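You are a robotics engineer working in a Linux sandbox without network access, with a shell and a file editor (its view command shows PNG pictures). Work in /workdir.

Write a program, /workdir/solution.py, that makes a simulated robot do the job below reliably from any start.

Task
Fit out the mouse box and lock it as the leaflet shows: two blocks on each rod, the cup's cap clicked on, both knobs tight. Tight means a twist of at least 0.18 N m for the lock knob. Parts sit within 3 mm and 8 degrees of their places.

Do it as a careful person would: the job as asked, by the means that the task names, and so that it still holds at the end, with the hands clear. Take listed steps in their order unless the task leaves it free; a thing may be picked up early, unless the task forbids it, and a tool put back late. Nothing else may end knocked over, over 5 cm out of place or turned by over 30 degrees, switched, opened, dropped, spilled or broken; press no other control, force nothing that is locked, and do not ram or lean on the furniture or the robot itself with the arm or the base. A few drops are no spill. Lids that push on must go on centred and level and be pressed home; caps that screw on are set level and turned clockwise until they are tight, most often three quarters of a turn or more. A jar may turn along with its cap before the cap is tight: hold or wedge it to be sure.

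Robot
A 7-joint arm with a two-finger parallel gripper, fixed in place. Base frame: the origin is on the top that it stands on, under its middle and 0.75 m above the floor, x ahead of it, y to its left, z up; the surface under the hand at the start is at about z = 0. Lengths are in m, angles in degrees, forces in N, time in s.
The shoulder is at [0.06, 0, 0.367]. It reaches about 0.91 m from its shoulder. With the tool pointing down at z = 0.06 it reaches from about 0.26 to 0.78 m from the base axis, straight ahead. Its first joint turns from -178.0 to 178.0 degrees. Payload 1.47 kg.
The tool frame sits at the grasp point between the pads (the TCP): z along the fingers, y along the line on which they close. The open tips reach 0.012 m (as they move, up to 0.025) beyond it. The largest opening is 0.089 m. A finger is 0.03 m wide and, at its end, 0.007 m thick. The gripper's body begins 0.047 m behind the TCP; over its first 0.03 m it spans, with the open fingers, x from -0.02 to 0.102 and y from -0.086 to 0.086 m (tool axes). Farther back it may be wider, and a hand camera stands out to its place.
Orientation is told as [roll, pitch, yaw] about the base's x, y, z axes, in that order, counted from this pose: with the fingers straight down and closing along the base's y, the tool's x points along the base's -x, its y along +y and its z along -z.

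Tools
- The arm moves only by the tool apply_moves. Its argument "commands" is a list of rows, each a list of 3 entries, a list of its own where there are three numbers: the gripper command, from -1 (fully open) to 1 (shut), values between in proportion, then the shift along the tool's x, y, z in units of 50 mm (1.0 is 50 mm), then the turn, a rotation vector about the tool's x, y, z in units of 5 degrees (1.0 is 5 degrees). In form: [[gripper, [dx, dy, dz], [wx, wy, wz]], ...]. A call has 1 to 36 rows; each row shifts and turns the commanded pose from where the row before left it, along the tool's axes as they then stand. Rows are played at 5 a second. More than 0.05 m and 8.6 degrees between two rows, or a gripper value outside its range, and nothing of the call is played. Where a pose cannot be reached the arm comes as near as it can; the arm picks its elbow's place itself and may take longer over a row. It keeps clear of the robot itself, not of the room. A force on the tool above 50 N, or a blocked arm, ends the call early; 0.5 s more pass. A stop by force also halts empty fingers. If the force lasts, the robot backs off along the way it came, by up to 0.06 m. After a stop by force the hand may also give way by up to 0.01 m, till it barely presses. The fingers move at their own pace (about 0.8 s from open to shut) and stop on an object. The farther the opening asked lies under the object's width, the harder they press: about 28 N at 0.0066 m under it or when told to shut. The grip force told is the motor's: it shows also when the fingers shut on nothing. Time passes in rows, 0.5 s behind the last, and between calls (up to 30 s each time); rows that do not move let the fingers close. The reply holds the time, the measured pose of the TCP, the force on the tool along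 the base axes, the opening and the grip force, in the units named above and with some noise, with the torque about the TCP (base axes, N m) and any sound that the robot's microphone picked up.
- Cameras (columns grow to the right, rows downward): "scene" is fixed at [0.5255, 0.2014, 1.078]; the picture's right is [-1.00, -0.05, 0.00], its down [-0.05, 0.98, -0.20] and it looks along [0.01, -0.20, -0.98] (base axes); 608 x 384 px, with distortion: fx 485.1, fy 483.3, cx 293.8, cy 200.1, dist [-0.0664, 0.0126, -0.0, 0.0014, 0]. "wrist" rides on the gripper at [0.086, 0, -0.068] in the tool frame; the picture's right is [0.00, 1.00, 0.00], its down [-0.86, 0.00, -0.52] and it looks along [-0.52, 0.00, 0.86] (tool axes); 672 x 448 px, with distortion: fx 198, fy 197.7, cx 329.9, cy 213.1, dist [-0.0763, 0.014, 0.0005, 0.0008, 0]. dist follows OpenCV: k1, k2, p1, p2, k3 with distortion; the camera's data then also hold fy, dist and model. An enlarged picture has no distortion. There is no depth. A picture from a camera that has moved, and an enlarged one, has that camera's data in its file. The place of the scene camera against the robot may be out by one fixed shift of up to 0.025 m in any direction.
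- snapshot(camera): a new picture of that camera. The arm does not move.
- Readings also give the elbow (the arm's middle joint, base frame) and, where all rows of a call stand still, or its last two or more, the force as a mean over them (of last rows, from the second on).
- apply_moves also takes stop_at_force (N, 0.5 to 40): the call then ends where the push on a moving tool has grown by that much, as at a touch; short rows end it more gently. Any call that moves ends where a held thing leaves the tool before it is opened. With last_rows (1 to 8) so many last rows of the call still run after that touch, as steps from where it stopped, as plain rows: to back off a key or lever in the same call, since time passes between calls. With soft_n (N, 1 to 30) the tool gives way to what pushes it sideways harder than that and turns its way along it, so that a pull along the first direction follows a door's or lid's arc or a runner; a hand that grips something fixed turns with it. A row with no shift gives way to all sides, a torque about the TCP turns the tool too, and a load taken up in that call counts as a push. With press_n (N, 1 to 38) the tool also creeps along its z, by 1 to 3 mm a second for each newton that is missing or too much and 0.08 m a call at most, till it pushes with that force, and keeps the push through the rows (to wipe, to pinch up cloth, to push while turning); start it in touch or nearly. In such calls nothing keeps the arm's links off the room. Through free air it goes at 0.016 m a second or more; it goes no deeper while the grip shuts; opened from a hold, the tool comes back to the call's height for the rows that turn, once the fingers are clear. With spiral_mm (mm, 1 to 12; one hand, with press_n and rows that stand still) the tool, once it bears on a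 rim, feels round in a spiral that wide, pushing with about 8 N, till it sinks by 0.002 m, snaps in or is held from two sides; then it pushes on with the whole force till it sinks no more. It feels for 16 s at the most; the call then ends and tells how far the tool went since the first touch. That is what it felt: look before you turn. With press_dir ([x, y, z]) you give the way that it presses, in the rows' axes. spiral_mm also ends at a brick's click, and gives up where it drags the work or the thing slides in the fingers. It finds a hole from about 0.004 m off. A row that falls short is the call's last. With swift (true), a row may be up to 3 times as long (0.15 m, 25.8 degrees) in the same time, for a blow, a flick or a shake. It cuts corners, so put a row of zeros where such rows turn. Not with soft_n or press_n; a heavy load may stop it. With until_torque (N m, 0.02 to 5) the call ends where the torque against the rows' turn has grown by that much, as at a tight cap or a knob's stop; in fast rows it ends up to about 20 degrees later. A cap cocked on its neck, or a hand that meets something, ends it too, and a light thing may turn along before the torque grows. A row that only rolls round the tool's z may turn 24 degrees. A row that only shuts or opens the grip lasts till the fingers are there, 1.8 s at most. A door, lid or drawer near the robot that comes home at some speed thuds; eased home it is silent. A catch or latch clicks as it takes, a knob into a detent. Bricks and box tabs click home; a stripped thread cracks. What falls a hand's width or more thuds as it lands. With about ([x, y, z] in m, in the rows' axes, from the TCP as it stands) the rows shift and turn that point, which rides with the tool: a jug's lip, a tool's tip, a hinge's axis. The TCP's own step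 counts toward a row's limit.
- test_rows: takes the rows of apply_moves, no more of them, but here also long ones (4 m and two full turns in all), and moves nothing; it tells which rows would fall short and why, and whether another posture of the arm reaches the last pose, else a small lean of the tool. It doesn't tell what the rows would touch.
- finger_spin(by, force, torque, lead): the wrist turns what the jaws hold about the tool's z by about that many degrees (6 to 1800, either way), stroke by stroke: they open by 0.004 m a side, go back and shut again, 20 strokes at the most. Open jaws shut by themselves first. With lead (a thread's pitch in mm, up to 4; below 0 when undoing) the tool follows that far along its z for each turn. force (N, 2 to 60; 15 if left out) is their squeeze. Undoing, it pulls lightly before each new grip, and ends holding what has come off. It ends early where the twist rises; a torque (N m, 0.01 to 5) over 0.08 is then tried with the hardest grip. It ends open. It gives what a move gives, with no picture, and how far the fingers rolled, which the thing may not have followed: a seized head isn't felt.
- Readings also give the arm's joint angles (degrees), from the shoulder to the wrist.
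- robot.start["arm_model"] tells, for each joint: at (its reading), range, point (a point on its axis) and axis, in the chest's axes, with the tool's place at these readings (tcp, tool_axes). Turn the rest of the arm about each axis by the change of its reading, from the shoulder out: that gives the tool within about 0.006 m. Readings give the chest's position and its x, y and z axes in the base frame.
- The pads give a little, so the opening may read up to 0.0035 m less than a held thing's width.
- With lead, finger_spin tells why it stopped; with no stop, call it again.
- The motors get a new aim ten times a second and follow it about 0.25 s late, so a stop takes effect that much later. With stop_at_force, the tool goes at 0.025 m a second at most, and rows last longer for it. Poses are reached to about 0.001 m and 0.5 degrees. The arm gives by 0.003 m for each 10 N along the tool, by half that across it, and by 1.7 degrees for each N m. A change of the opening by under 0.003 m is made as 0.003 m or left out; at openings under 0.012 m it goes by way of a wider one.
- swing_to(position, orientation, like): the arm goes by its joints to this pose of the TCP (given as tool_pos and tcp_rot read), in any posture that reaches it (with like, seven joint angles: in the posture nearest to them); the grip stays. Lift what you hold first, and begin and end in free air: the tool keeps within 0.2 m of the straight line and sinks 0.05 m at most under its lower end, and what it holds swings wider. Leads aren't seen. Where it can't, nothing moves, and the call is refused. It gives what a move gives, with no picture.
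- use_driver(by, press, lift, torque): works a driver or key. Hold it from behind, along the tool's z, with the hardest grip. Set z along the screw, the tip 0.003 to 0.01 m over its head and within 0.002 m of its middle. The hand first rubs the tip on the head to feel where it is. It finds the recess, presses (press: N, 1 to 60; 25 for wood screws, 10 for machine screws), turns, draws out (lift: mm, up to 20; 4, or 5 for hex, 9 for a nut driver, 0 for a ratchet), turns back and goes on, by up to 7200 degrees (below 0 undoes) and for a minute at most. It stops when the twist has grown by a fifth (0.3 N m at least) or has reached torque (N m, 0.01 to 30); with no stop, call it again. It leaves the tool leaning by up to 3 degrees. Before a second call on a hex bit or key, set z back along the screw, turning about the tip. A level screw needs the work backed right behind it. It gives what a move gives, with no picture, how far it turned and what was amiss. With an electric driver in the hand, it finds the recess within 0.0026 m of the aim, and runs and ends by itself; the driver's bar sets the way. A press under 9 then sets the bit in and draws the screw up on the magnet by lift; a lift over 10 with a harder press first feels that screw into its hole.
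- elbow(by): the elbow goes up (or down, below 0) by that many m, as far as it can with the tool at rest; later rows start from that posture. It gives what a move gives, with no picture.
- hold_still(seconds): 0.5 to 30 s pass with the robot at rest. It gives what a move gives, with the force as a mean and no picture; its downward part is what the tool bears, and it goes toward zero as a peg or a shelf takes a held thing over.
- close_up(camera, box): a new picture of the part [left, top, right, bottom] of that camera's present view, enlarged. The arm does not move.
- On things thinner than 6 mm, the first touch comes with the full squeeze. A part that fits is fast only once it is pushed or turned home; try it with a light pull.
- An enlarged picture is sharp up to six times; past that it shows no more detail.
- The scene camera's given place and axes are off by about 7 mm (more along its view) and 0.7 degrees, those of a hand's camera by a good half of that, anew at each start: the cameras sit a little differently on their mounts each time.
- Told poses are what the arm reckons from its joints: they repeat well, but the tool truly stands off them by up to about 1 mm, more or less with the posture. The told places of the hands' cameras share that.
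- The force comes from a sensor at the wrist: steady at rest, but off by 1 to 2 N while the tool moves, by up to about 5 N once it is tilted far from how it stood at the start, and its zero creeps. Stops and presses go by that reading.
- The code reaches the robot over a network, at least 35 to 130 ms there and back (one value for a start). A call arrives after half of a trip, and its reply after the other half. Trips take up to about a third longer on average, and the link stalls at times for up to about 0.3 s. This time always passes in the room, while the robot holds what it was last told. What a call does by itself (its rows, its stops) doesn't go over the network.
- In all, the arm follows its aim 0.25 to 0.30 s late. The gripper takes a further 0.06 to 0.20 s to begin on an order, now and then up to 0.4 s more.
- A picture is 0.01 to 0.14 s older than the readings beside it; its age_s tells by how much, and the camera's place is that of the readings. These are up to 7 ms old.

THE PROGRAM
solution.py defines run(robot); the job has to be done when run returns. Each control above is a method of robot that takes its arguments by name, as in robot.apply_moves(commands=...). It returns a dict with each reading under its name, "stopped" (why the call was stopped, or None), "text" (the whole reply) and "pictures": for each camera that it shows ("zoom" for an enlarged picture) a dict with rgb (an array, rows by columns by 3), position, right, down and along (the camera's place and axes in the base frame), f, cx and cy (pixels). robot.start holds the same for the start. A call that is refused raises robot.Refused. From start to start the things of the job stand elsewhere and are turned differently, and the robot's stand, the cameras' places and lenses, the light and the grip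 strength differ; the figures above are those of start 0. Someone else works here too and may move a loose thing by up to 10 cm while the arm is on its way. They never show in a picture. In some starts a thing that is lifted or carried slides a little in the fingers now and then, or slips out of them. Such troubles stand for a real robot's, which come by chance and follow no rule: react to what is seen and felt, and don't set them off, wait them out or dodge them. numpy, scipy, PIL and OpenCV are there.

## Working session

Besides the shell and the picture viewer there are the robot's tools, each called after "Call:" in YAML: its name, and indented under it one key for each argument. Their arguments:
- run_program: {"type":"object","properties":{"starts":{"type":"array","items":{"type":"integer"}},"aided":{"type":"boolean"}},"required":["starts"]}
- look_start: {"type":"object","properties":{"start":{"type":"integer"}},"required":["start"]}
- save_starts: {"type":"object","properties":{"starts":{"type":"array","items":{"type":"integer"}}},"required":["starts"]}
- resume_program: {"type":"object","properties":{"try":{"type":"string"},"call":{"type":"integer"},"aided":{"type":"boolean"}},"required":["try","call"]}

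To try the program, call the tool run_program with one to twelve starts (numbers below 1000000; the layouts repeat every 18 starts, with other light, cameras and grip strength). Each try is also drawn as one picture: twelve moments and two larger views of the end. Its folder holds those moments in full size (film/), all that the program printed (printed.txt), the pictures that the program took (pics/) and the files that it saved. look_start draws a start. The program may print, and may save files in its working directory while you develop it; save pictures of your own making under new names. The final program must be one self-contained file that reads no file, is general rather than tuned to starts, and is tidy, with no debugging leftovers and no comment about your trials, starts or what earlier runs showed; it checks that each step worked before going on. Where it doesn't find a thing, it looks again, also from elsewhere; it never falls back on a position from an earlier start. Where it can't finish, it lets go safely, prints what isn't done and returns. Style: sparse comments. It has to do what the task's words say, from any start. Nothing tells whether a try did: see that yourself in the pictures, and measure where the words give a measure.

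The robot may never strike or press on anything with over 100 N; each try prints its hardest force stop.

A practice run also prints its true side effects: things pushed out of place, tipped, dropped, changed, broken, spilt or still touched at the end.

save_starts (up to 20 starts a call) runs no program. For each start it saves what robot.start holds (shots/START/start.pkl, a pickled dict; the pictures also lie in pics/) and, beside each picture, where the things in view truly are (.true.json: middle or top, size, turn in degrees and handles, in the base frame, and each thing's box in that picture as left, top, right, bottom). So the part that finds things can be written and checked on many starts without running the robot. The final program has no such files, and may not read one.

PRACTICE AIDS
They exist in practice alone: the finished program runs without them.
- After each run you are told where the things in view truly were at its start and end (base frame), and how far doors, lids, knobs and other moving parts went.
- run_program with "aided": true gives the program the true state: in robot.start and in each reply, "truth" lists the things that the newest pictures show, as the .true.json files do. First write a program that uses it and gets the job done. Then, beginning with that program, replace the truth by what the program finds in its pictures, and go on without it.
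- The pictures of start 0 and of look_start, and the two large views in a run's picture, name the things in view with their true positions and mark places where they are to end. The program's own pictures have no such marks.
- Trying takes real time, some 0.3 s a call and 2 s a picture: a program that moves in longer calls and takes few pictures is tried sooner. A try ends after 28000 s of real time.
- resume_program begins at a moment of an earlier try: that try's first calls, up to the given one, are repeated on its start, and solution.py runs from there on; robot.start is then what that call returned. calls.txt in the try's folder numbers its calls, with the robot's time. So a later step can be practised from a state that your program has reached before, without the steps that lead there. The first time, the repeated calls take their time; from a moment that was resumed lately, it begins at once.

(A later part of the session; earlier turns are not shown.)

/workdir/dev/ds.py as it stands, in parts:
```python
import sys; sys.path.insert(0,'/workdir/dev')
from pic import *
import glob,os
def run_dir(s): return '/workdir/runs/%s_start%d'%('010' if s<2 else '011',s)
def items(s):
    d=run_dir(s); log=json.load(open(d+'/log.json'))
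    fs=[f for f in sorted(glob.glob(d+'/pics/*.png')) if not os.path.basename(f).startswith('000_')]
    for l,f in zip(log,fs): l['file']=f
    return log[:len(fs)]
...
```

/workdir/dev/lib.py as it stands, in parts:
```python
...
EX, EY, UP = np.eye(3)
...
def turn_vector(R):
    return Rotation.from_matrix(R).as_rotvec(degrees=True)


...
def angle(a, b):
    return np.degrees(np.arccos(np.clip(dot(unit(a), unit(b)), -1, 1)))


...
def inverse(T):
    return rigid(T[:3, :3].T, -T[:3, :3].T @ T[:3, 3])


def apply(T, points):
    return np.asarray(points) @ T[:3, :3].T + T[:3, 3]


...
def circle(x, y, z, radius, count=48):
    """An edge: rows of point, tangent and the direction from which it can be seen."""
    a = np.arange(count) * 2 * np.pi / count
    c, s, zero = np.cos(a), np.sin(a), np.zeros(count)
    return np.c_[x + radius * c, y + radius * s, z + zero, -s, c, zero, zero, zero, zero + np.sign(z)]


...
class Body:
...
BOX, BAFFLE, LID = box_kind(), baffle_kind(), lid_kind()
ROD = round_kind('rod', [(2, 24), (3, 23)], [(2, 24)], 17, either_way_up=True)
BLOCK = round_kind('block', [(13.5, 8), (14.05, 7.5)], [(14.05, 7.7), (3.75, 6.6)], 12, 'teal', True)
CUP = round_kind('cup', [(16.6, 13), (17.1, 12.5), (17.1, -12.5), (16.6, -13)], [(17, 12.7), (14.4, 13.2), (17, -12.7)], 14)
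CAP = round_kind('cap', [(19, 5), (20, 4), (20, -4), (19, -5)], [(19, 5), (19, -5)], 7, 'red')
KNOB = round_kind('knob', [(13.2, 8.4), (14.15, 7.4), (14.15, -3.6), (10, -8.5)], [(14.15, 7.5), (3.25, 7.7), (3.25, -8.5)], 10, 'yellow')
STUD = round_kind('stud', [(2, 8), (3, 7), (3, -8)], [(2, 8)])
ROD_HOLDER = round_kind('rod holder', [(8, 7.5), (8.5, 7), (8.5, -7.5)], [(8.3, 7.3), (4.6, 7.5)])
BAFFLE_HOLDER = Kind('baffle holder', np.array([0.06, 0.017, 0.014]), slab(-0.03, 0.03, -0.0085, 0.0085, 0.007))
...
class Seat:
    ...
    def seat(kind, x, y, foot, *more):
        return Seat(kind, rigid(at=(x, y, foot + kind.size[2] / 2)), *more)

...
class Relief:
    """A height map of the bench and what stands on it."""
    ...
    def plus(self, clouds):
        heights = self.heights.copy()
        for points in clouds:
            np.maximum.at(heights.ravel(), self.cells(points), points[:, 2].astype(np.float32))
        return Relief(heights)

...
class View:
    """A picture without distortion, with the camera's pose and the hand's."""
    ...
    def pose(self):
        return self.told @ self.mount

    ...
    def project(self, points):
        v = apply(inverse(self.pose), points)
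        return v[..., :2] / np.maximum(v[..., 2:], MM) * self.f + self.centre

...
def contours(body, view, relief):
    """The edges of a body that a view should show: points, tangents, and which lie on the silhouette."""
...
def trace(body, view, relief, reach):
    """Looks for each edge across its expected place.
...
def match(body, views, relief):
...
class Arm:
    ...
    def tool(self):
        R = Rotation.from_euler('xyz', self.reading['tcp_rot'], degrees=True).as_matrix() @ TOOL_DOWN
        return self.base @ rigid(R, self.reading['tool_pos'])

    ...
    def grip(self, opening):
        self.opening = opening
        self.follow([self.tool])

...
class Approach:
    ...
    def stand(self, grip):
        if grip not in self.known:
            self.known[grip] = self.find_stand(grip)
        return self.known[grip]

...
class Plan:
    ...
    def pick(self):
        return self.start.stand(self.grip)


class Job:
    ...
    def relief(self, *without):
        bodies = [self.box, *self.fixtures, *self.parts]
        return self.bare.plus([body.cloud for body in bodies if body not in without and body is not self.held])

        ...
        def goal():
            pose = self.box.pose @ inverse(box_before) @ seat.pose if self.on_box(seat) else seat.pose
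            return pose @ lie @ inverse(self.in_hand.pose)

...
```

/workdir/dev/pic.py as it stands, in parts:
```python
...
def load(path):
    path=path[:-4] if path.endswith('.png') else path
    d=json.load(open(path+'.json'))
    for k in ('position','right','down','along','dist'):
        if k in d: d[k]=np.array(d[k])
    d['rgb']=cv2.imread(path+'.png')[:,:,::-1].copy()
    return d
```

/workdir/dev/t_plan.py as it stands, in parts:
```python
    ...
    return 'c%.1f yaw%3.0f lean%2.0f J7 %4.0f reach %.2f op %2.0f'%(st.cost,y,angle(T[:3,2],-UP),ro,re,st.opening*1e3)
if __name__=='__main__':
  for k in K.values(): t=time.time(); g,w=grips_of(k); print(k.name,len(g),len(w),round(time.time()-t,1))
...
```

```bash
cd /workdir; cat > dev/trace.py <<'E'


# ======== development tracer (not part of the final program)
import pickle, time, traceback, builtins
np.set_printoptions(precision=1, suppress=True, linewidth=200)
_NAMES = {'baffle': 'baffle', 'rod': 'bait rod', 'block': 'bait block', 'cup': 'lure cup', 'cap': 'vented cap', 'knob': 'lock knob', 'lid': 'box lid'}
class _T: n = 0; truth = None; job = None; views = []; f = None; depth = 0; t0 = 0; notes = []; drop = None; carries = 0
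def _log(*a):
    builtins.print('%3d %4.0f' % (_T.n, time.process_time()), ' ' * _T.depth, *a, file=_T.f, flush=True)
def print(*a):
    _log('PRINT', *a); builtins.print('[%d]' % _T.n, *a)
class _Proxy:
    def __init__(s, r): s._r = r; s.start = r.start; s.Refused = r.Refused
    def __getattr__(s, n):
        fn = getattr(s._r, n)
        def call(**k):
            r = _inject(fn, n, k) if n == 'apply_moves' and _T.drop else fn(**k); _T.n += 1
            if n == 'close_up' and r.get('truth') is not None: t = r['truth']; _T.truth = t['things'] if isinstance(t, dict) else t
            if n == 'test_rows':
                if 'would fall short' in r: _log('test_rows', r['text'][:200].replace('\n', ' '))
            elif n != 'close_up':
                ex = [x for x in r['text'].split('\n') if x.split(':')[0] not in ('clock', 'tool_pos', 'tcp_rot', 'contact_force', 'torque', 'finger_gap', 'finger_force', 'joint angles', 'elbow', 'chest position', 'chest axes', "joints allow a turn about the tool's z of")]
                p = apply(_T.job.arm.base, r['tool_pos']) * 1e3
                _log('.', n[:5], len(k.get('commands', [])), {a: b for a, b in k.items() if a not in ('commands', 'press_dir')} or '', p, 'F', r['contact_force'], 'gap %.1f' % (r['finger_gap'] * 1e3), 'J', np.round(r['joint angles']).astype(int).tolist(), 'el %.2f' % r['elbow'][2], ex or '')
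            return r
        return call
def _inject(fn, n, k): return fn(**k)
def _err(b):
    if not _T.truth or b.kind.name not in _NAMES: return ''
    B = _T.job.arm.base; c = [(apply(B, t['centre']) - (0.010 * UP if b.kind is LID else 0), t) for t in _T.truth if t['name'] == _NAMES[b.kind.name]]
    if not c: return 'truth none'
    p, t = min(c, key=lambda c: np.linalg.norm(c[0] - b.at)); return 'err %s tilt %s' % ((b.at - p) * 1e3, t.get('tilt'))
def _b(b): return '%s %s tilt %.1f %s' % (b.kind.name, b.at * 1e3, b.tilt, _err(b))
def _wrap(cls, name, before=None, after=None):
    fn = getattr(cls, name)
    def w(s, *a, **k):
        if before: _log(name, before(s, *a, **k)); _T.depth += 1
        try: r = fn(s, *a, **k)
        finally: _T.depth -= bool(before)
        if after: _log(name, '->', after(s, r, *a, **k))
        return r
    setattr(cls, name, w)
def _look(s, v, *a, **k):
    j = _T.job
    _T.views.append(dict(n=_T.n, base=s.base.copy(), mount=s.mount.copy(), tool=v.tool, gap=v.gap, truth=_T.truth, box=j.box.pose, caller=[f.name for f in traceback.extract_stack()[-9:] if f.name not in ('w', '_look', '<lambda>')],
                         parts=[(b.kind.name, b.pose.copy(), b is j.held) for b in j.parts + j.fixtures], in_hand=j.in_hand.pose.copy() if j.in_hand else None))
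    pickle.dump(_T.views, open('views.pkl', 'wb')); return 'pic %d f %.0f' % (_T.n, v.f)
_wrap(Arm, 'look', None, _look)
_wrap(Job, 'survey_box', lambda s, r: r[:3, 3], lambda s, r, *a: '%s base %s yaw %.2f tilt %s mount %s %s' % (r, inverse(s.arm.base)[:3, 3] * 1e3, -turn_vector(s.arm.base[:3, :3])[2], turn_vector(s.box.pose[:3, :3]) * 10, s.arm.mount[:3, 3] * 1e3, turn_vector(s.arm.mount[:3, :3])))
_wrap(Job, 'track_box', None, lambda s, r, v: '%s %s %.2f q %.2f' % (r, s.box.at * 1e3, turn_vector(s.box.pose[:3, :3])[2], match(s.box, [v], s.relief())))
_wrap(Search, 'best', None, lambda s, r, R, at, up, c: '%s %s n=%d ' % (s.kind.name, 'standing' if up else 'fallen', len(at)) + '; '.join('%.2f %s t%.0f' % (q, (b.at * 1e3).round(), b.tilt) for q, b in r[:6]))
_wrap(Job, 'note', None, lambda s, r, b: _b(b))
_wrap(Job, 'refit', None, lambda s, r, b, *a: '%.2f %s' % (r, _b(b)))
_wrap(Job, 'look_in_hand', None, lambda s, r, v, j: '%.2f hand %s axis %s %s' % (r, s.in_hand.at * 1e3, s.in_hand.pose[:3, 2] * 57.3, _b(s.held)))
_wrap(Job, 'reachable', None, lambda s, p, *a: 'cost %.1f to %s w %.0f in hand %s lean %.0f open %.0f/%.0f' % (p.cost, p.seat.at * 1e3, p.grip.width * 1e3, inverse(p.grip.hand)[:3, 3] * 1e3, angle(p.pick.tool[:3, 2], -UP), p.pick.opening * 1e3, p.goal.stand(p.grip).opening * 1e3))
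_wrap(Job, 'mouth', None, lambda s, r, *a: r * 1e3)
_wrap(Job, 'set_down', lambda s, seat, g, o: g[:3, 3] * 1e3, lambda s, r, seat, g, o: '%s off %s' % (r, (s.arm.tool[:3, 3] - g[:3, 3]) * 1e3))
for _n in ('fetch', 'confirm', 'click_on', 'tighten'): _wrap(Job, _n, lambda s, b, *a: _b(b))
_wrap(Job, 'deliver', lambda s, p: p.part.kind.name)
_wrap(Job, 'hunt', lambda s, k, p: (k.name, p * 1e3), lambda s, r, k, p: _b(s.parts[-1]))
_wrap(Job, 'inspect', lambda s, k, p, r: (k.name, p * 1e3, r), lambda s, r, *a: r and _b(r))
for _n in ('survey', 'check_inside', 'put_down'): _wrap(Job, _n, lambda s: '')
_init = Job.__init__
def _new(s, robot): _T.job = s; _init(s, robot)
Job.__init__ = _new
_run = run
def run(robot):
    _T.f = open('log.txt', 'w')
    try: _run(_Proxy(robot))
    except Exception: _log(traceback.format_exc()); builtins.print(traceback.format_exc()[-700:])
    builtins.print('calls', _T.n, 'pics', len(_T.views), 'cpu %.0f' % time.process_time())
E
cat > dev/build.sh <<'E'
#!/bin/bash
cd /workdir; cat dev/src/*.py > dev/lib.py
if [ "$1" = final ]; then cp dev/lib.py solution.py; else cat dev/lib.py dev/trace.py $(for f in "$@"; do echo dev/$f.py; done) > solution.py; fi
python -c "import ast;ast.parse(open('solution.py').read())"
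E
dev/build.sh; python -c "import solution"; python -m pyflakes dev/lib.py 2>&1 | head
```

```text
python3.13: No module named pyflakes
```

Call:
run_program:
  starts: [6]
  aided: true

```text
start 6: the program ran to its end; ended at 565 s after 378 calls; force stops 0; side effects: none; picture: runs/013_start6/film.png
truly, at the start (base frame, m): baffle middle [0.627, 0.015, 0.03], turned 180.0 degrees; bait rod middle [0.38, -0.21, 0.029], turned 180.0 degrees; bait block middle [0.38, -0.145, 0.013], turned 180.0 degrees; bait block middle [0.703, 0.024, 0.013], turned 13.0 degrees; baffle middle [0.503, 0.015, 0.03], turned 180.0 degrees; bait rod middle [0.325, -0.21, 0.029], turned 180.0 degrees; bait block middle [0.333, 0.069, 0.013], turned 19.0 degrees; bait block middle [0.318, -0.083, 0.013], turned 180.0 degrees; lure cup middle [0.544, 0.063, 0.018], turned 37.0 degrees; box lid middle [0.82, -0.1, 0.017], turned -90.0 degrees; lock knob middle [0.266, -0.169, 0.014], turned 124.0 degrees; lock knob middle [0.255, -0.083, 0.014], turned 180.0 degrees; vented cap middle [0.305, 0.005, 0.01], turned 180.0 degrees
truly, at the end (base frame, m): baffle middle [0.395, -0.059, 0.007], turned -109.0 degrees; bait block middle [0.38, -0.145, 0.013], turned 180.0 degrees; bait block middle [0.703, 0.024, 0.013], turned 13.0 degrees; baffle middle [0.63, -0.124, 0.056], turned 0.0 degrees; bait block middle [0.333, 0.069, 0.013], turned 19.0 degrees; bait block middle [0.318, -0.083, 0.013], turned 180.0 degrees; lure cup middle [0.544, 0.063, 0.018], turned 37.0 degrees; box lid middle [0.82, -0.1, 0.017], turned -90.0 degrees; lock knob middle [0.266, -0.169, 0.014], turned 124.0 degrees; lock knob middle [0.255, -0.083, 0.014], turned 180.0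 degrees; vented cap middle [0.305, 0.005, 0.01], turned 180.0 degrees; mouse box kit board middle [0.565, -0.09, 0.01], turned 180.0 degrees; mouse box middle [0.565, -0.135, 0.051], turned 180.0 degrees; old toothbrush middle [0.09, -0.18, 0.008], turned -176.0 degrees; leaflet middle [0.325, -0.37, 0.133], turned 180.0 degrees
truly, parts that move: blue cold water paddle turns from 0 (shut) to 20 (open) degrees: -0 at the start, -0 to -0 on the way, -0 at the end; red hot water paddle turns from 0 (shut) to 20 (open) degrees: -0 at the start, -0 to -0 on the way, -0 at the end
[78] the baffle was not between the fingers
[102] the baffle slipped out
[131] the arm fell short: None
[139] the baffle is not where it was
[163] the baffle slipped out
[203] the baffle is not where it was
[242] the baffle slipped out
[268] the arm fell short: None
[276] the baffle is not where it was
[299] the baffle was not between the fingers
[324] the arm fell short: None
[325] the arm fell short: None
[330] the arm fell short: None
[348] no grip on the baffle is in reach
[362] no grip on the baffle is in reach
[376] no grip on the baffle is in reach
[378] Not done: baffle, rod, rod, block, block, block, block, cup, cap, lid, knob, knob
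calls 378 pics 77 cpu 123
```

```bash
cd /workdir; ls runs/013_start6; sed -n 1,175p runs/013_start6/log.txt | grep -v "look ->" | cut -c1-230 | grep -v " \. appl.* el 0.[0-9]* $"
```

```text
calls.txt
film
film.png
log.txt
pics
printed.txt
solution.py
views.pkl
  4    1  survey_box [ 0.6 -0.1  0. ]
 14    1   . elbow 0 {'by': 0.08617287926737638} [  0.3  -0.5 175.3] F [0.3, 0.5, 0.2] gap 88.9 J [-44, 27, 20, 112, 28, 52, -119] el 0.61 
 17    3  survey_box -> True base [ 565.6 -135.4    0.7] yaw 0.00 tilt [0.9 0.2 0. ] mount [-1.3  1.3 -5.1] [-0.3  0.3 -0.1]
 17    3  survey 
 20    3   best -> lid standing n=22140 0.75 [255.  35.   7.] t0; 0.50 [170.  35.   7.] t0; 0.50 [255.   9.   7.] t0
 20    3   note -> lid [255.3  34.6   6.9] tilt 0.2 err [ 0.9 -0.8  0.6] tilt 0
 20    3   best -> baffle standing n=0 
 20    3   best -> block standing n=0 
 20    3   best -> cap standing n=0 
 20    3   best -> knob standing n=1664 0.34 [207. -27.  14.] t0; 0.28 [221.  -4.  14.] t0; 0.25 [221.  12.  14.] t0; 0.23 [221. -24.  14.] t0
 20    3   best -> cup standing n=18017 0.56 [218.  75.  18.] t0; 0.47 [218. -24.  18.] t0; 0.41 [219.  82.  18.] t0
 20    3   best -> rod holder standing n=18017 0.62 [243.  55.  13.] t0; 0.60 [226.  22.  13.] t0; 0.49 [226.  50.  13.] t0; 0.42 [256.   0.  12.] t0
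 23    3   best -> baffle standing n=0 
 23    4   best -> block standing n=405 0.88 [137. 158.  13.] t0; 0.88 [137. 158.  13.] t0; 0.87 [137. 158.  13.] t0; 0.87 [137. 158.  13.] t0
 23    4   note -> block [137.4 158.4  12.9] tilt 0.1 err [-0.  -1.   0.6] tilt 0
 23    4   best -> cap standing n=0 
 23    4   best -> knob standing n=2090 0.32 [222.  97.  14.] t0; 0.29 [208.  97.  14.] t0; 0.28 [222.  62.  13.] t0; 0.21 [222.  86.  14.] t0
 23    4   best -> cup standing n=20077 0.47 [217.  94.  18.] t0; 0.44 [145. 155.  18.] t0; 0.42 [145. 155.  18.] t0
 23    4   best -> rod holder standing n=20077 0.69 [258.  67.  36.] t0; 0.60 [226.  23.  12.] t0; 0.53 [226. 102.  12.] t0; 0.47 [135. 164.  13.] t0
 23    4   note -> rod holder [258.   67.   36.3] tilt 0.0 
 26    4   best -> baffle standing n=13680 0.98 [ 62. 150.  29.] t1; 0.98 [ 62. 150.  29.] t1; 0.97 [ 63. 150.  29.] t1; 0.39 [  7. 150.  29.] t0
 26    4   note -> baffle [ 62.  150.2  29.5] tilt 0.7 err [ 0.6 -0.3  0.2] tilt 0
 26    4   best -> block standing n=0 
 26    4   best -> cap standing n=0 
 26    5   best -> knob standing n=1363 0.41 [216.  96.  14.] t0; 0.32 [204.  98.  13.] t0; 0.20 [214.  76.  14.] t0; 0.19 [215.  60.  14.] t0
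 26    5   best -> cup standing n=20068 0.96 [-21. 198.  18.] t0; 0.57 [139. 157.  18.] t0; 0.46 [209.  96.  18.] t0
 26    5   note -> cup [-21.1 198.   18. ] tilt 0.0 err [ 0.5 -0.5  0.7] tilt 0
 26    5   best -> rod holder standing n=20068 0.57 [114.   3.  88.] t0; 0.55 [-31. 140.  12.] t0; 0.48 [-16. 190.  38.] t0
 29    5   best -> baffle standing n=0 
 29    5   best -> block standing n=0 
 29    5   best -> cap standing n=0 
 29    5   best -> knob standing n=1939 0.36 [216. -27.  13.] t0; 0.28 [215.  11.  14.] t0; 0.22 [203. -27.  13.] t0; 0.18 [218.  -5.  14.] t0
 29    5   best -> rod holder standing n=18008 0.60 [ 67. -32.  50.] t0; 0.47 [220. -13.  13.] t0; 0.45 [222. -32.  13.] t0
 32    5   best -> baffle standing n=0 
 32    6   best -> block standing n=823 0.89 [-248.   53.   13.] t0; 0.72 [-185.  -10.   13.] t0; 0.72 [-185.  -10.   13.] t0; 0.71 [-185.  -10.   13.] t0; 0.71 [-185.  -10.   13.] t0
 32    6   note -> block [-248.3   52.9   13. ] tilt 0.1 err [-0.7  0.5  0.7] tilt 0
 32    6   note -> block [-185.4   -9.7   13. ] tilt 0.1 err [ 0.2 -0.2  0.7] tilt 0
 32    6   best -> cap standing n=0 
 32    6   best -> knob standing n=0 
 32    6   best -> rod holder standing n=18008 0.55 [-188.  -15.   12.] t0; 0.49 [-185.  -78.   12.] t0; 0.43 [-69. -33.  50.] t0
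 35    6   best -> baffle standing n=9810 0.97 [-63. 151.  29.] t1; 0.96 [-63. 151.  29.] t1; 0.96 [-63. 151.  29.] t1
 35    6   note -> baffle [-63.  150.9  29.5] tilt 0.7 err [-0.4  0.5  0.2] tilt 0
 35    6   best -> block standing n=485 0.73 [-232.  204.   13.] t0; 0.72 [-232.  204.   13.] t0; 0.72 [-232.  204.   13.] t0
 35    6   note -> block [-232.4  204.1   12.9] tilt 0.0 err [ 0.2 -0.3  0.6] tilt 0
 35    6   best -> cap standing n=424 0.64 [-260.  140.   10.] t0; 0.61 [-260.  140.   10.] t0; 0.58 [-260.  140.   10.] t0
 35    6   note -> cap [-260.2  140.3   10. ] tilt 0.1 err [ 0.4 -0.1  0.7] tilt 0
 35    6   best -> knob standing n=0 
 35    7   best -> rod holder standing n=20068 0.71 [ 45. 142.  13.] t0; 0.60 [-24. 190.  38.] t0; 0.45 [-238.  201.   13.] t0
 35    7   note -> rod holder [ 44.8 141.5  12.5] tilt 0.1 
 38    7   . elbow 0 {'by': 0.05610230938586824} [-289.9   76.6  240.7] F [0.1, 0.5, 0.0] gap 88.9 J [-17, -41, -12, 166, 8, 62, -120] el 0.62 
 39    7   best -> knob standing n=712 0.95 [-310.   51.   13.] t0; 0.94 [-310.   51.   13.] t0; 0.94 [-310.   51.   13.] t0; 0.94 [-310.   51.   13.] t0
 39    7   note -> knob [-310.3   51.5   13.5] tilt 0.1 err [ 0.3 -1.   0.2] tilt 0
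 42    7   best -> knob standing n=604 0.88 [-299.  -34.   14.] t0; 0.88 [-299.  -34.   14.] t0; 0.87 [-299.  -34.   14.] t0
 42    7   note -> knob [-299.1  -33.6   13.5] tilt 0.0 err [ 0.4 -0.   0.2] tilt 0
 42    7  fetch baffle [-63.  150.9  29.5] tilt 0.7 err [-0.4  0.5  0.2] tilt 0
 43    7   reachable -> cost 0.1 to [64.8 11.9 55.5] w 4 in hand [ 0.   0.  31.1] lean 1 open 16/16
 45    8   refit -> 0.81 baffle [-62.9 150.3  27.2] tilt 1.6 err [-0.3 -0.1 -2.1] tilt 0
 46    8   reachable -> cost 0.0 to [64.8 11.9 55.5] w 4 in hand [ 0.   0.  31.1] lean 2 open 16/16
 51    8   . apply 1  [-64.3 151.1  57.4] F [-0.1, -0.4, 0.1] gap 3.8 J [-1, 27, 2, 135, -7, 17, 8] el 0.60 ['mean force: [-0.04, -0.11, 0.03]']
 52    8   look_in_hand -> 0.62 hand [-0.3 -0.1 30.1] axis [  0.2  -0.5 -57.3] baffle [-63.9 150.6  27.3] tilt 1.9 err [-1.3  0.2 -2. ] tilt 1
 53    8  deliver baffle
 55    8   look_in_hand -> 0.44 hand [-0.3  0.  29.2] axis [  0.2  -0.4 -57.3] baffle [ 65.9  12.5 128.4] tilt 0.2 err [ 0.5  0.  12.1] tilt 3
 55    8   track_box -> True [-0.3 -0.3  0. ] -0.02 q 0.88
 55    8   mouth -> [0. 0. 0.]
 55    8   set_down [64.3 11.7 84.7]
 59    8    . apply 22 {'stop_at_force': 7} [64.4 11.7 96.3] F [-1.3, 0.4, 0.4] gap 3.8 J [12, 44, -28, 99, 28, 43, 150] el 0.55 ["stopped in row 19: the force on the tool changed by as much as was asked; the commanded pose now li
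 59    8   set_down -> True off [ 0.1  0.  11.6]
 60    8   . apply 1  [64.9 11.9 96.6] F [0.1, 0.2, 0.1] gap 16.1 J [12, 44, -28, 99, 28, 44, 150] el 0.54 ['mean force: [-0.19, 0.36, 0.15]']
 61    8   confirm baffle [64.7 11.6 67.1] tilt 0.3 err [ -0.7  -0.8 -49.2] tilt 3
 62    8    . apply 1  [ 65.1  12.1 151.8] F [-0.2, 0.5, -0.1] gap 88.9 J [14, 38, -31, 99, 24, 49, 152] el 0.57 ['mean force: [-0.09, 0.39, -0.04]']
 63    8    track_box -> True [-0.  -0.3  0.3] -0.02 q 0.79
 63    8    refit -> 0.74 baffle [65.1 12.1 67.4] tilt 0.3 err [ 0.7 -0.4 12.1] tilt 0
 63   13  fetch baffle [65.1 12.1 67.4] tilt 0.3 err [ 0.7 -0.4 12.1] tilt 0
 64   13   reachable -> cost 0.2 to [64.8 11.6 55.8] w 4 in hand [ 0.   0.  31.1] lean 0 open 16/16
 66   13   refit -> 0.79 baffle [76.1 12.1 67.3] tilt 0.4 err [11.7 -0.3 12. ] tilt 0
 67   13   reachable -> cost 0.0 to [64.8 11.6 55.8] w 4 in hand [ 0.   0.  31.1] lean 0 open 16/16
 69   13   refit -> 0.65 baffle [76.8 12.  67.3] tilt 0.4 err [12.4 -0.4 12. ] tilt 0
 70   13   reachable -> cost 0.0 to [64.8 11.6 55.8] w 4 in hand [ 0.   0.  31.1] lean 0 open 16/16
 75   13   . apply 1  [77.7 11.5 98.4] F [0.3, 0.2, 0.1] gap 3.8 J [-15, 42, 3, 97, -2, 41, -10] el 0.55 ['mean force: [0.22, 0.2, -0.01]']
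 76   13   look_in_hand -> 0.34 hand [-1.1 -0.2 31.1] axis [  0.   -0.1 -57.3] baffle [76.8 12.3 67.3] tilt 0.3 err [12.4 -0.1 12. ] tilt 0
 77   13   . apply 1  [77.7 11.5 98.4] F [0.2, 0.1, 0.0] gap 16.1 J [-15, 42, 3, 97, -2, 41, -10] el 0.55 ['mean force: [0.24, 0.21, -0.01]']
 78   13  PRINT the baffle was not between the fingers
 78   13  put_down 
 78   13  hunt ('baffle', array([76.8, 12.3, 67.3]))
 81   14   best -> baffle fallen n=99210 0.93 [ 70.  12. 107.] t74; 0.93 [60. 12. 97.] t68; 0.92 [71. 11. 72.] t81; 0.88 [59. 12. 75.] t64; 0.87 [64. 11. 78.] t63; 0.73 [67. 12. 99.] t54
 81   14   inspect ('baffle', array([ 70.3,  12.4, 107.1]), 0.03)
 90   17    best -> baffle fallen n=72350 0.85 [64. 12. 55.] t1; 0.54 [66. 13. 65.] t4; 0.40 [60. 12. 66.] t35; 0.40 [65.  9. 45.] t58; 0.38 [68. 11. 60.] t53; 0.33 [58. 12. 76.] t25
 90   17   inspect -> baffle [64.2 11.5 55.1] tilt 1.0 err [-0.2 -0.9 -0.2] tilt 0
 90   17  hunt -> baffle [64.2 11.5 55.1] tilt 1.0 err [-0.2 -0.9 -0.2] tilt 0
 90   17  fetch baffle [ 62.  150.2  29.5] tilt 0.7 err [ 0.6 -0.3  0.2] tilt 0
 91   17   reachable -> cost 0.5 to [-64.8  11.6  55.8] w 4 in hand [-8.   0.  31.1] lean 1 open 16/16
 93   17   refit -> 0.83 baffle [ 63.7 149.6  29.5] tilt 0.4 err [ 2.3 -0.9  0.2] tilt 0
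 94   17   reachable -> cost 0.3 to [-64.8  11.6  55.8] w 4 in hand [-8.   0.  31.1] lean 0 open 16/16
 99   17   . apply 1  [ 72.  148.8  59.6] F [-0.1, 0.7, 0.3] gap 3.8 J [-12, 45, 14, 100, -17, 36, 12] el 0.54 ['mean force: [0.13, 0.39, 0.2]']
100   17   look_in_hand -> 0.62 hand [-8.4 -0.6 30. ] axis [  0.1   0.1 -57.3] baffle [ 63.7 149.5  29.6] tilt 0.2 err [2.2 0.1 0.3] tilt 1
101   17  deliver baffle
102   17   . apply 27  [ 38.2 105.7 143.1] F [-0.3, 0.4, 0.2] gap 0.0 J [-12, 29, 9, 111, -6, 40, 47] el 0.60 ['stopped in row 9: the held thing left the tool; the commanded pose is now the measured one']
102   17  PRINT the baffle slipped out
102   17  put_down 
102   17  hunt ('baffle', array([ 38.2, 105.7, 143.1]))
105   19   best -> baffle fallen n=200000 0.98 [ 35. 112.   7.] t87; 0.98 [ 35. 112.   8.] t84; 0.95 [ 35. 112.   8.] t86; 0.93 [ 35. 112.   9.] t83; 0.89 [ 36. 111.  11.] t85; 0.51 [28. 93. 47.] t72
```

```bash
cd /workdir; cat > dev/lg.sh <<'E'
#!/bin/bash
# lg.sh run from to [all]
f=/workdir/runs/$1/log.txt; [ -f $f ] || f=$(ls -d /workdir/runs/$1*/log.txt | head -1)
awk -v a=$2 -v b=$3 '$1>=a && $1<=b' $f | grep -v "look ->" | grep -v "standing n=0" | if [ -z "$4" ]; then grep -v " \. appl.* el 0.[0-9]* $" | grep -v "mean force"; else cat; fi | sed 's/; the commanded pose.*//; s/the force on the tool changed by as much as was asked/F/' | cut -c1-${W:-210}
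E
chmod +x dev/lg.sh; dev/lg.sh 013_start6 106 165; dev/lg.sh 013_start6 127 131 all; dev/lg.sh 013_start6 322 335 all
cat > dev/rv.py <<'E'
import sys; sys.path.insert(0,'/workdir/dev')
from lib import *; import pic,pickle,glob,time
np.set_printoptions(precision=2,suppress=True,linewidth=170)
KINDS={k.name:k for k in (BAFFLE,ROD,BLOCK,CUP,CAP,KNOB,LID,STUD,ROD_HOLDER,BAFFLE_HOLDER)}
NAMES={'baffle':BAFFLE,'bait rod':ROD,'bait block':BLOCK,'lure cup':CUP,'vented cap':CAP,'lock knob':KNOB,'box lid':LID}
class Run:
    def __init__(s,d):
        s.d=d if d.startswith('/') else '/workdir/runs/'+d; s.V={v['n']:v for v in pickle.load(open(s.d+'/views.pkl','rb'))}
        fs=[f for f in sorted(glob.glob(s.d+'/pics/*_zoom.png'))]; fs=fs[1:1+len(s.V)]
        for v,f in zip(s.V.values(),fs): v['file']=f
        s._bare=None
    def view(s,n):
        m=s.V[n]; v=View(pic.load(m['file']),m['base'],m['mount'],m['tool'],m['gap']); return v
    def bodies(s,n): return [Body(KINDS[k],p.copy()) for k,p,h in s.V[n]['parts'] if not h]
    def held(s,n):
        m=s.V[n]; return next((Body(KINDS[k],m['tool']@m['in_hand']) for k,p,h in m['parts'] if h),None)
    def bare(s,n):
        if s._bare is None: s._bare=Relief.bare(list(s.V.values())[-1]['base'])
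        return s._bare
    def relief(s,n,bodies=None): return s.bare(n).plus([Body(BOX,s.V[n]['box']).cloud]+[b.cloud for b in (s.bodies(n) if bodies is None else bodies)])
    def truth(s,n,kind=None):
        m=s.V[n]; return [(NAMES[t['name']],apply(m['base'],t['centre'])-(.01*UP if t['name']=='box lid' else 0),t) for t in m['truth'] or [] if t['name'] in NAMES and kind in (None,NAMES[t['name']])]
    def by(s,name): return [n for n,v in s.V.items() if name in v['caller'][-2:]]
def draw(v,bodies=(),relief=None,gam=.7,sc=1):
    im=cv2.resize((255*(v.rgb[:,:,::-1]/255.)**gam).astype(np.uint8),None,fx=sc,fy=sc,interpolation=cv2.INTER_CUBIC)
    for b in bodies:
        if b.kind.marks is None: continue
        P,_,rim=contours(b,v,relief or Relief(np.zeros(Relief.SHAPE,np.float32)-1))
        for u,r in zip(v.project(P),rim): cv2.circle(im,tuple(np.round((u+.5)*sc-.5).astype(int).tolist()),1,(255,0,255) if r else (0,255,255),-1)
    return im
def sheet(ims,cols=3,w=560,out='/workdir/dev/out/a.png',labels=None):
    h=int(w*ims[0].shape[0]/ims[0].shape[1]); ims=[cv2.resize(i,(w,h),interpolation=cv2.INTER_AREA) for i in ims]
    for i,l in zip(ims,labels or []): cv2.putText(i,str(l),(5,20),0,.6,(0,255,0),2)
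    ims+=[ims[0]*0]*(-len(ims)%cols); cv2.imwrite(out,np.vstack([np.hstack(ims[i:i+cols]) for i in range(0,len(ims),cols)]))
if __name__=='__main__':
    r=Run(sys.argv[1]); ns=[int(a) for a in sys.argv[2:] if a.isdigit()]
    sheet([draw(r.view(n),(r.bodies(n)+[b for b in [r.held(n)] if b])*('plain' not in sys.argv)) for n in ns],min(3,len(ns)),labels=ns)
E
python dev/rv.py 013_start6 32 45 52 55 63 42 plain
```

```text
114   22    best -> baffle fallen n=92210 0.85 [ 35. 111.   7.] t89; 0.85 [ 35. 111.   7.] t89; 0.84 [ 35. 111.   7.] t89; 0.84 [ 35. 111.   7.] t89; 0.84 [ 35. 111.   7.] t89; 0.83 [ 35. 111.   7.] t89
114   22   inspect -> baffle [ 35.  111.4   7.1] tilt 88.6 err [ 0.6 -0.1  0.8] tilt 90
114   22  hunt -> baffle [ 35.  111.4   7.1] tilt 88.6 err [ 0.6 -0.1  0.8] tilt 90
114   24  fetch baffle [ 35.  111.4   7.1] tilt 88.6 err [ 0.6 -0.1  0.8] tilt 90
115   26   reachable -> cost 9.7 to [-165.  150.    7.] w 84 in hand [-10.   0.  13.] lean 1 open 89/89
117   26   . elbow 0 {'by': 0.030842864512070522} [ 38.4 120.3  70.4] F [0.4, 0.4, 0.1] gap 88.9 J [-18, 39, 17, 110, -17, 34, -66] el 0.56 
118   27   refit -> 0.95 baffle [ 35.4 111.5   7.6] tilt 88.4 err [0.9 0.1 1.4] tilt 90
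119   29   reachable -> cost 9.0 to [ 62.  150.2  29.5] w 84 in hand [-2.   0.  23.3] lean 38 open 89/89
121   29   refit -> 0.91 baffle [ 35.6 111.8   7.8] tilt 87.9 err [1.2 0.3 1.5] tilt 90
122   31   reachable -> cost 8.9 to [ 62.  150.2  29.5] w 84 in hand [-2.   0.  23.3] lean 38 open 89/89
128   31   look_in_hand -> 0.55 hand [-2.9  1.6 24.2] axis [-44.5  -0.4  36.2] baffle [ 37.7 110.7   8.3] tilt 89.2 err [ 1.3 -0.8  2. ] tilt 90
129   31  deliver baffle
131   31   . apply 23  [ 58.8 165.9 150.5] F [1.1, -0.8, -0.1] gap 84.0 J [32, 114, -35, 21, -70, 125, -63] el 0.21 ['out of reach, approached as far as the arm can: row 18 (row 18: joint 2 at its end (1 is at 
131   31  PRINT the arm fell short: None
131   31  put_down 
136   31  fetch baffle [-165.5  149.8  236.7] tilt 0.6 err [-201.9   38.4  230.4] tilt 90
137   31   reachable -> cost 0.0 to [-64.8  11.6  55.8] w 4 in hand [ 0.   0.  31.1] lean 1 open 16/16
139   31   refit -> 0.04 baffle [-158.5  152.3  236.7] tilt 0.6 err [  7.1  25.8 230.4] tilt 90
139   31  PRINT the baffle is not where it was
139   31  put_down 
139   31  hunt ('baffle', array([-158.5,  152.3,  236.7]))
142   32   best -> baffle fallen n=200000 0.97 [-165.  126.    8.] t87; 0.94 [-165.  126.    8.] t86; 0.92 [-165.  126.   11.] t83; 0.92 [-165.  126.    8.] t79; 0.62 [-166.  126.   25.] t76; 0.59 [-162.  127. 
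142   32   inspect ('baffle', array([-164.8,  125.8,    7.8]), 0.03)
151   36    best -> baffle fallen n=84510 0.95 [-165.  126.    7.] t90; 0.95 [-165.  126.    7.] t90; 0.95 [-165.  126.    7.] t89; 0.95 [-165.  126.    7.] t90; 0.94 [-165.  126.    7.] t89; 0.94 [-165.  126. 
151   36   inspect -> baffle [-165.1  125.7    6.9] tilt 89.6 err [ 0.5 -0.7  0.6] tilt 90
151   36  hunt -> baffle [-165.1  125.7    6.9] tilt 89.6 err [ 0.5 -0.7  0.6] tilt 90
151   37  fetch baffle [-165.1  125.7    6.9] tilt 89.6 err [ 0.5 -0.7  0.6] tilt 90
152   38   reachable -> cost 10.2 to [ 62.  150.2  29.5] w 84 in hand [-0.  0. 20.] lean 30 open 89/89
154   38   refit -> 0.92 baffle [-164.8  126.4    7.4] tilt 87.9 err [ 0.7 -0.   1.1] tilt 90
155   40   reachable -> cost 9.1 to [ 62.  150.2  29.5] w 84 in hand [ 0.   0.  22.3] lean 38 open 89/89
161   40   look_in_hand -> 0.87 hand [-1.1  0.3 22.9] axis [ 44.4   0.1 -36.2] baffle [-164.6  125.8    8. ] tilt 88.6 err [-0.   0.3  1.7] tilt 90
162   40  deliver baffle
163   40   . apply 26  [-88.8 147.8  75.3] F [0.4, -0.2, 0.1] gap 0.0 J [48, 36, -30, 128, -33, 42, 19] el 0.58 ['stopped in row 9: the held thing left the tool
163   40  PRINT the baffle slipped out
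163   40  put_down 
163   40  hunt ('baffle', array([-88.8, 147.8,  75.3]))
127   31   . apply 1  [ 40.4 127.7  25.5] F [-0.6, 0.1, 2.7] gap 84.0 J [11, 56, 0, 88, -39, 62, -37] el 0.49 ['mean force: [-0.47, 0.22, 1.96]']
128   31   look_in_hand -> 0.55 hand [-2.9  1.6 24.2] axis [-44.5  -0.4  36.2] baffle [ 37.7 110.7   8.3] tilt 89.2 err [ 1.3 -0.8  2. ] tilt 90
129   31   . apply 4  [ 40.2 127.6  40. ] F [0.1, 0.0, -0.4] gap 84.0 J [11, 54, 0, 89, -39, 63, -38] el 0.50 
129   31  deliver baffle
130   31   . apply 36  [ 55.5 157.2 197.1] F [1.2, -1.2, -0.1] gap 84.0 J [41, 86, -27, 56, -60, 114, -25] el 0.34 
131   31   . apply 23  [ 58.8 165.9 150.5] F [1.1, -0.8, -0.1] gap 84.0 J [32, 114, -35, 21, -70, 125, -63] el 0.21 ['out of reach, approached as far as the arm can: row 18 (row 18: joint 2 at its end (1 is at 
131   31  PRINT the arm fell short: None
131   31  put_down 
322   98   . apply 4  [-165.3   87.7   59.8] F [0.1, 0.0, -0.3] gap 48.6 J [4, 17, -12, 158, -16, -1, 46] el 0.63 
322   98  deliver baffle
323   98   . apply 36  [-165.4  120.6  218.6] F [1.0, -0.4, -0.4] gap 48.6 J [4, 22, 31, 173, -120, 110, 174] el 0.62 
324   98   . apply 29  [-165.   121.3  233.8] F [1.0, -0.6, -0.3] gap 48.6 J [-16, 54, 35, 168, -142, 154, 175] el 0.51 ["out of reach, approached as far as the arm can: row 3 (row 3: the arm would meet the rob
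324   98  PRINT the arm fell short: None
324   98  put_down 
325   98   . apply 3  [-166.1  122.   234.8] F [1.3, -0.6, -0.2] gap 48.6 J [-16, 54, 35, 168, -141, 155, 175] el 0.51 ["out of reach, approached as far as the arm can: row 1 (row 1: the arm would meet the robo
325   98  PRINT the arm fell short: None
325   99  fetch baffle [-161.8   85.7   20.1] tilt 89.6 err [0.8 0.2 0.8] tilt 91
326  101   test_rows would fall short: row 3, 4, 5, 6, 7, 8, 9, 10, 11, 12, 13, 14, 15, 16, 17, 18, 19, 20, 21, 22, 23, 24, 25, 26, 27, 28, 29, 30, 31, 32, 33, 34, 35, 36 (row 3: the arm would meet the robot's 
327  101   test_rows would fall short: row 3, 4, 5, 6, 7, 8, 9, 10, 11, 12, 13, 14, 15 (row 3: the arm would meet the robot's body; short by 0.003 m and 2.0 degrees; another posture of the arm reaches the last 
328  101   reachable -> cost 9.7 to [-165.  150.    7.] w 49 in hand [ 0.  0. 24.] lean 7 open 61/61
329  101   . apply 36  [-164.9  113.7  200.3] F [1.1, -0.6, 0.1] gap 60.5 J [-20, 32, 43, 174, -134, 120, 133] el 0.59 ["out of reach, approached as far as the arm can: row 7 (row 7: the arm would meet the robo
330  101   . apply 3  [-133.9  107.1  200.6] F [0.8, -0.5, -0.2] gap 60.5 J [-12, 30, 24, 173, -151, 118, 125] el 0.60 
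330  101  PRINT the arm fell short: None
330  101  put_down 
331  101   . apply 5  [-188.2  157.6  212.5] F [1.1, -0.6, 0.0] gap 60.5 J [27, 25, 22, 174, -112, 110, 139] el 0.61 
332  101   . apply 9 {'stop_at_force': 5} [-187.7  157.5  187.8] F [0.8, -0.2, 0.1] gap 60.5 J [28, 35, 20, 170, -112, 115, 143] el 0.58 
333  101   . apply 1  [-187.8  157.4  187.9] F [0.9, -0.3, 0.1] gap 60.5 J [28, 35, 20, 170, -112, 115, 143] el 0.58 ['mean force: [0.92, -0.37, 0.03]']
334  101   . apply 4  [-181.5  172.2  234.7] F [0.9, -0.4, -0.1] gap 60.5 J [26, 15, 26, 175, -110, 104, 132] el 0.64 
334  101  fetch baffle [-164.5  150.4  189.2] tilt 36.8 err [ -1.9  64.9 169.9] tilt 91
335  101   test_rows would fall short: row 2, 3, 4, 5, 6, 7, 8, 9, 10 (row 2: joint 4 at its end (1 is at the shoulder); short by 0.021 m and 6.0 degrees; another posture of the arm reaches the last pose)
```

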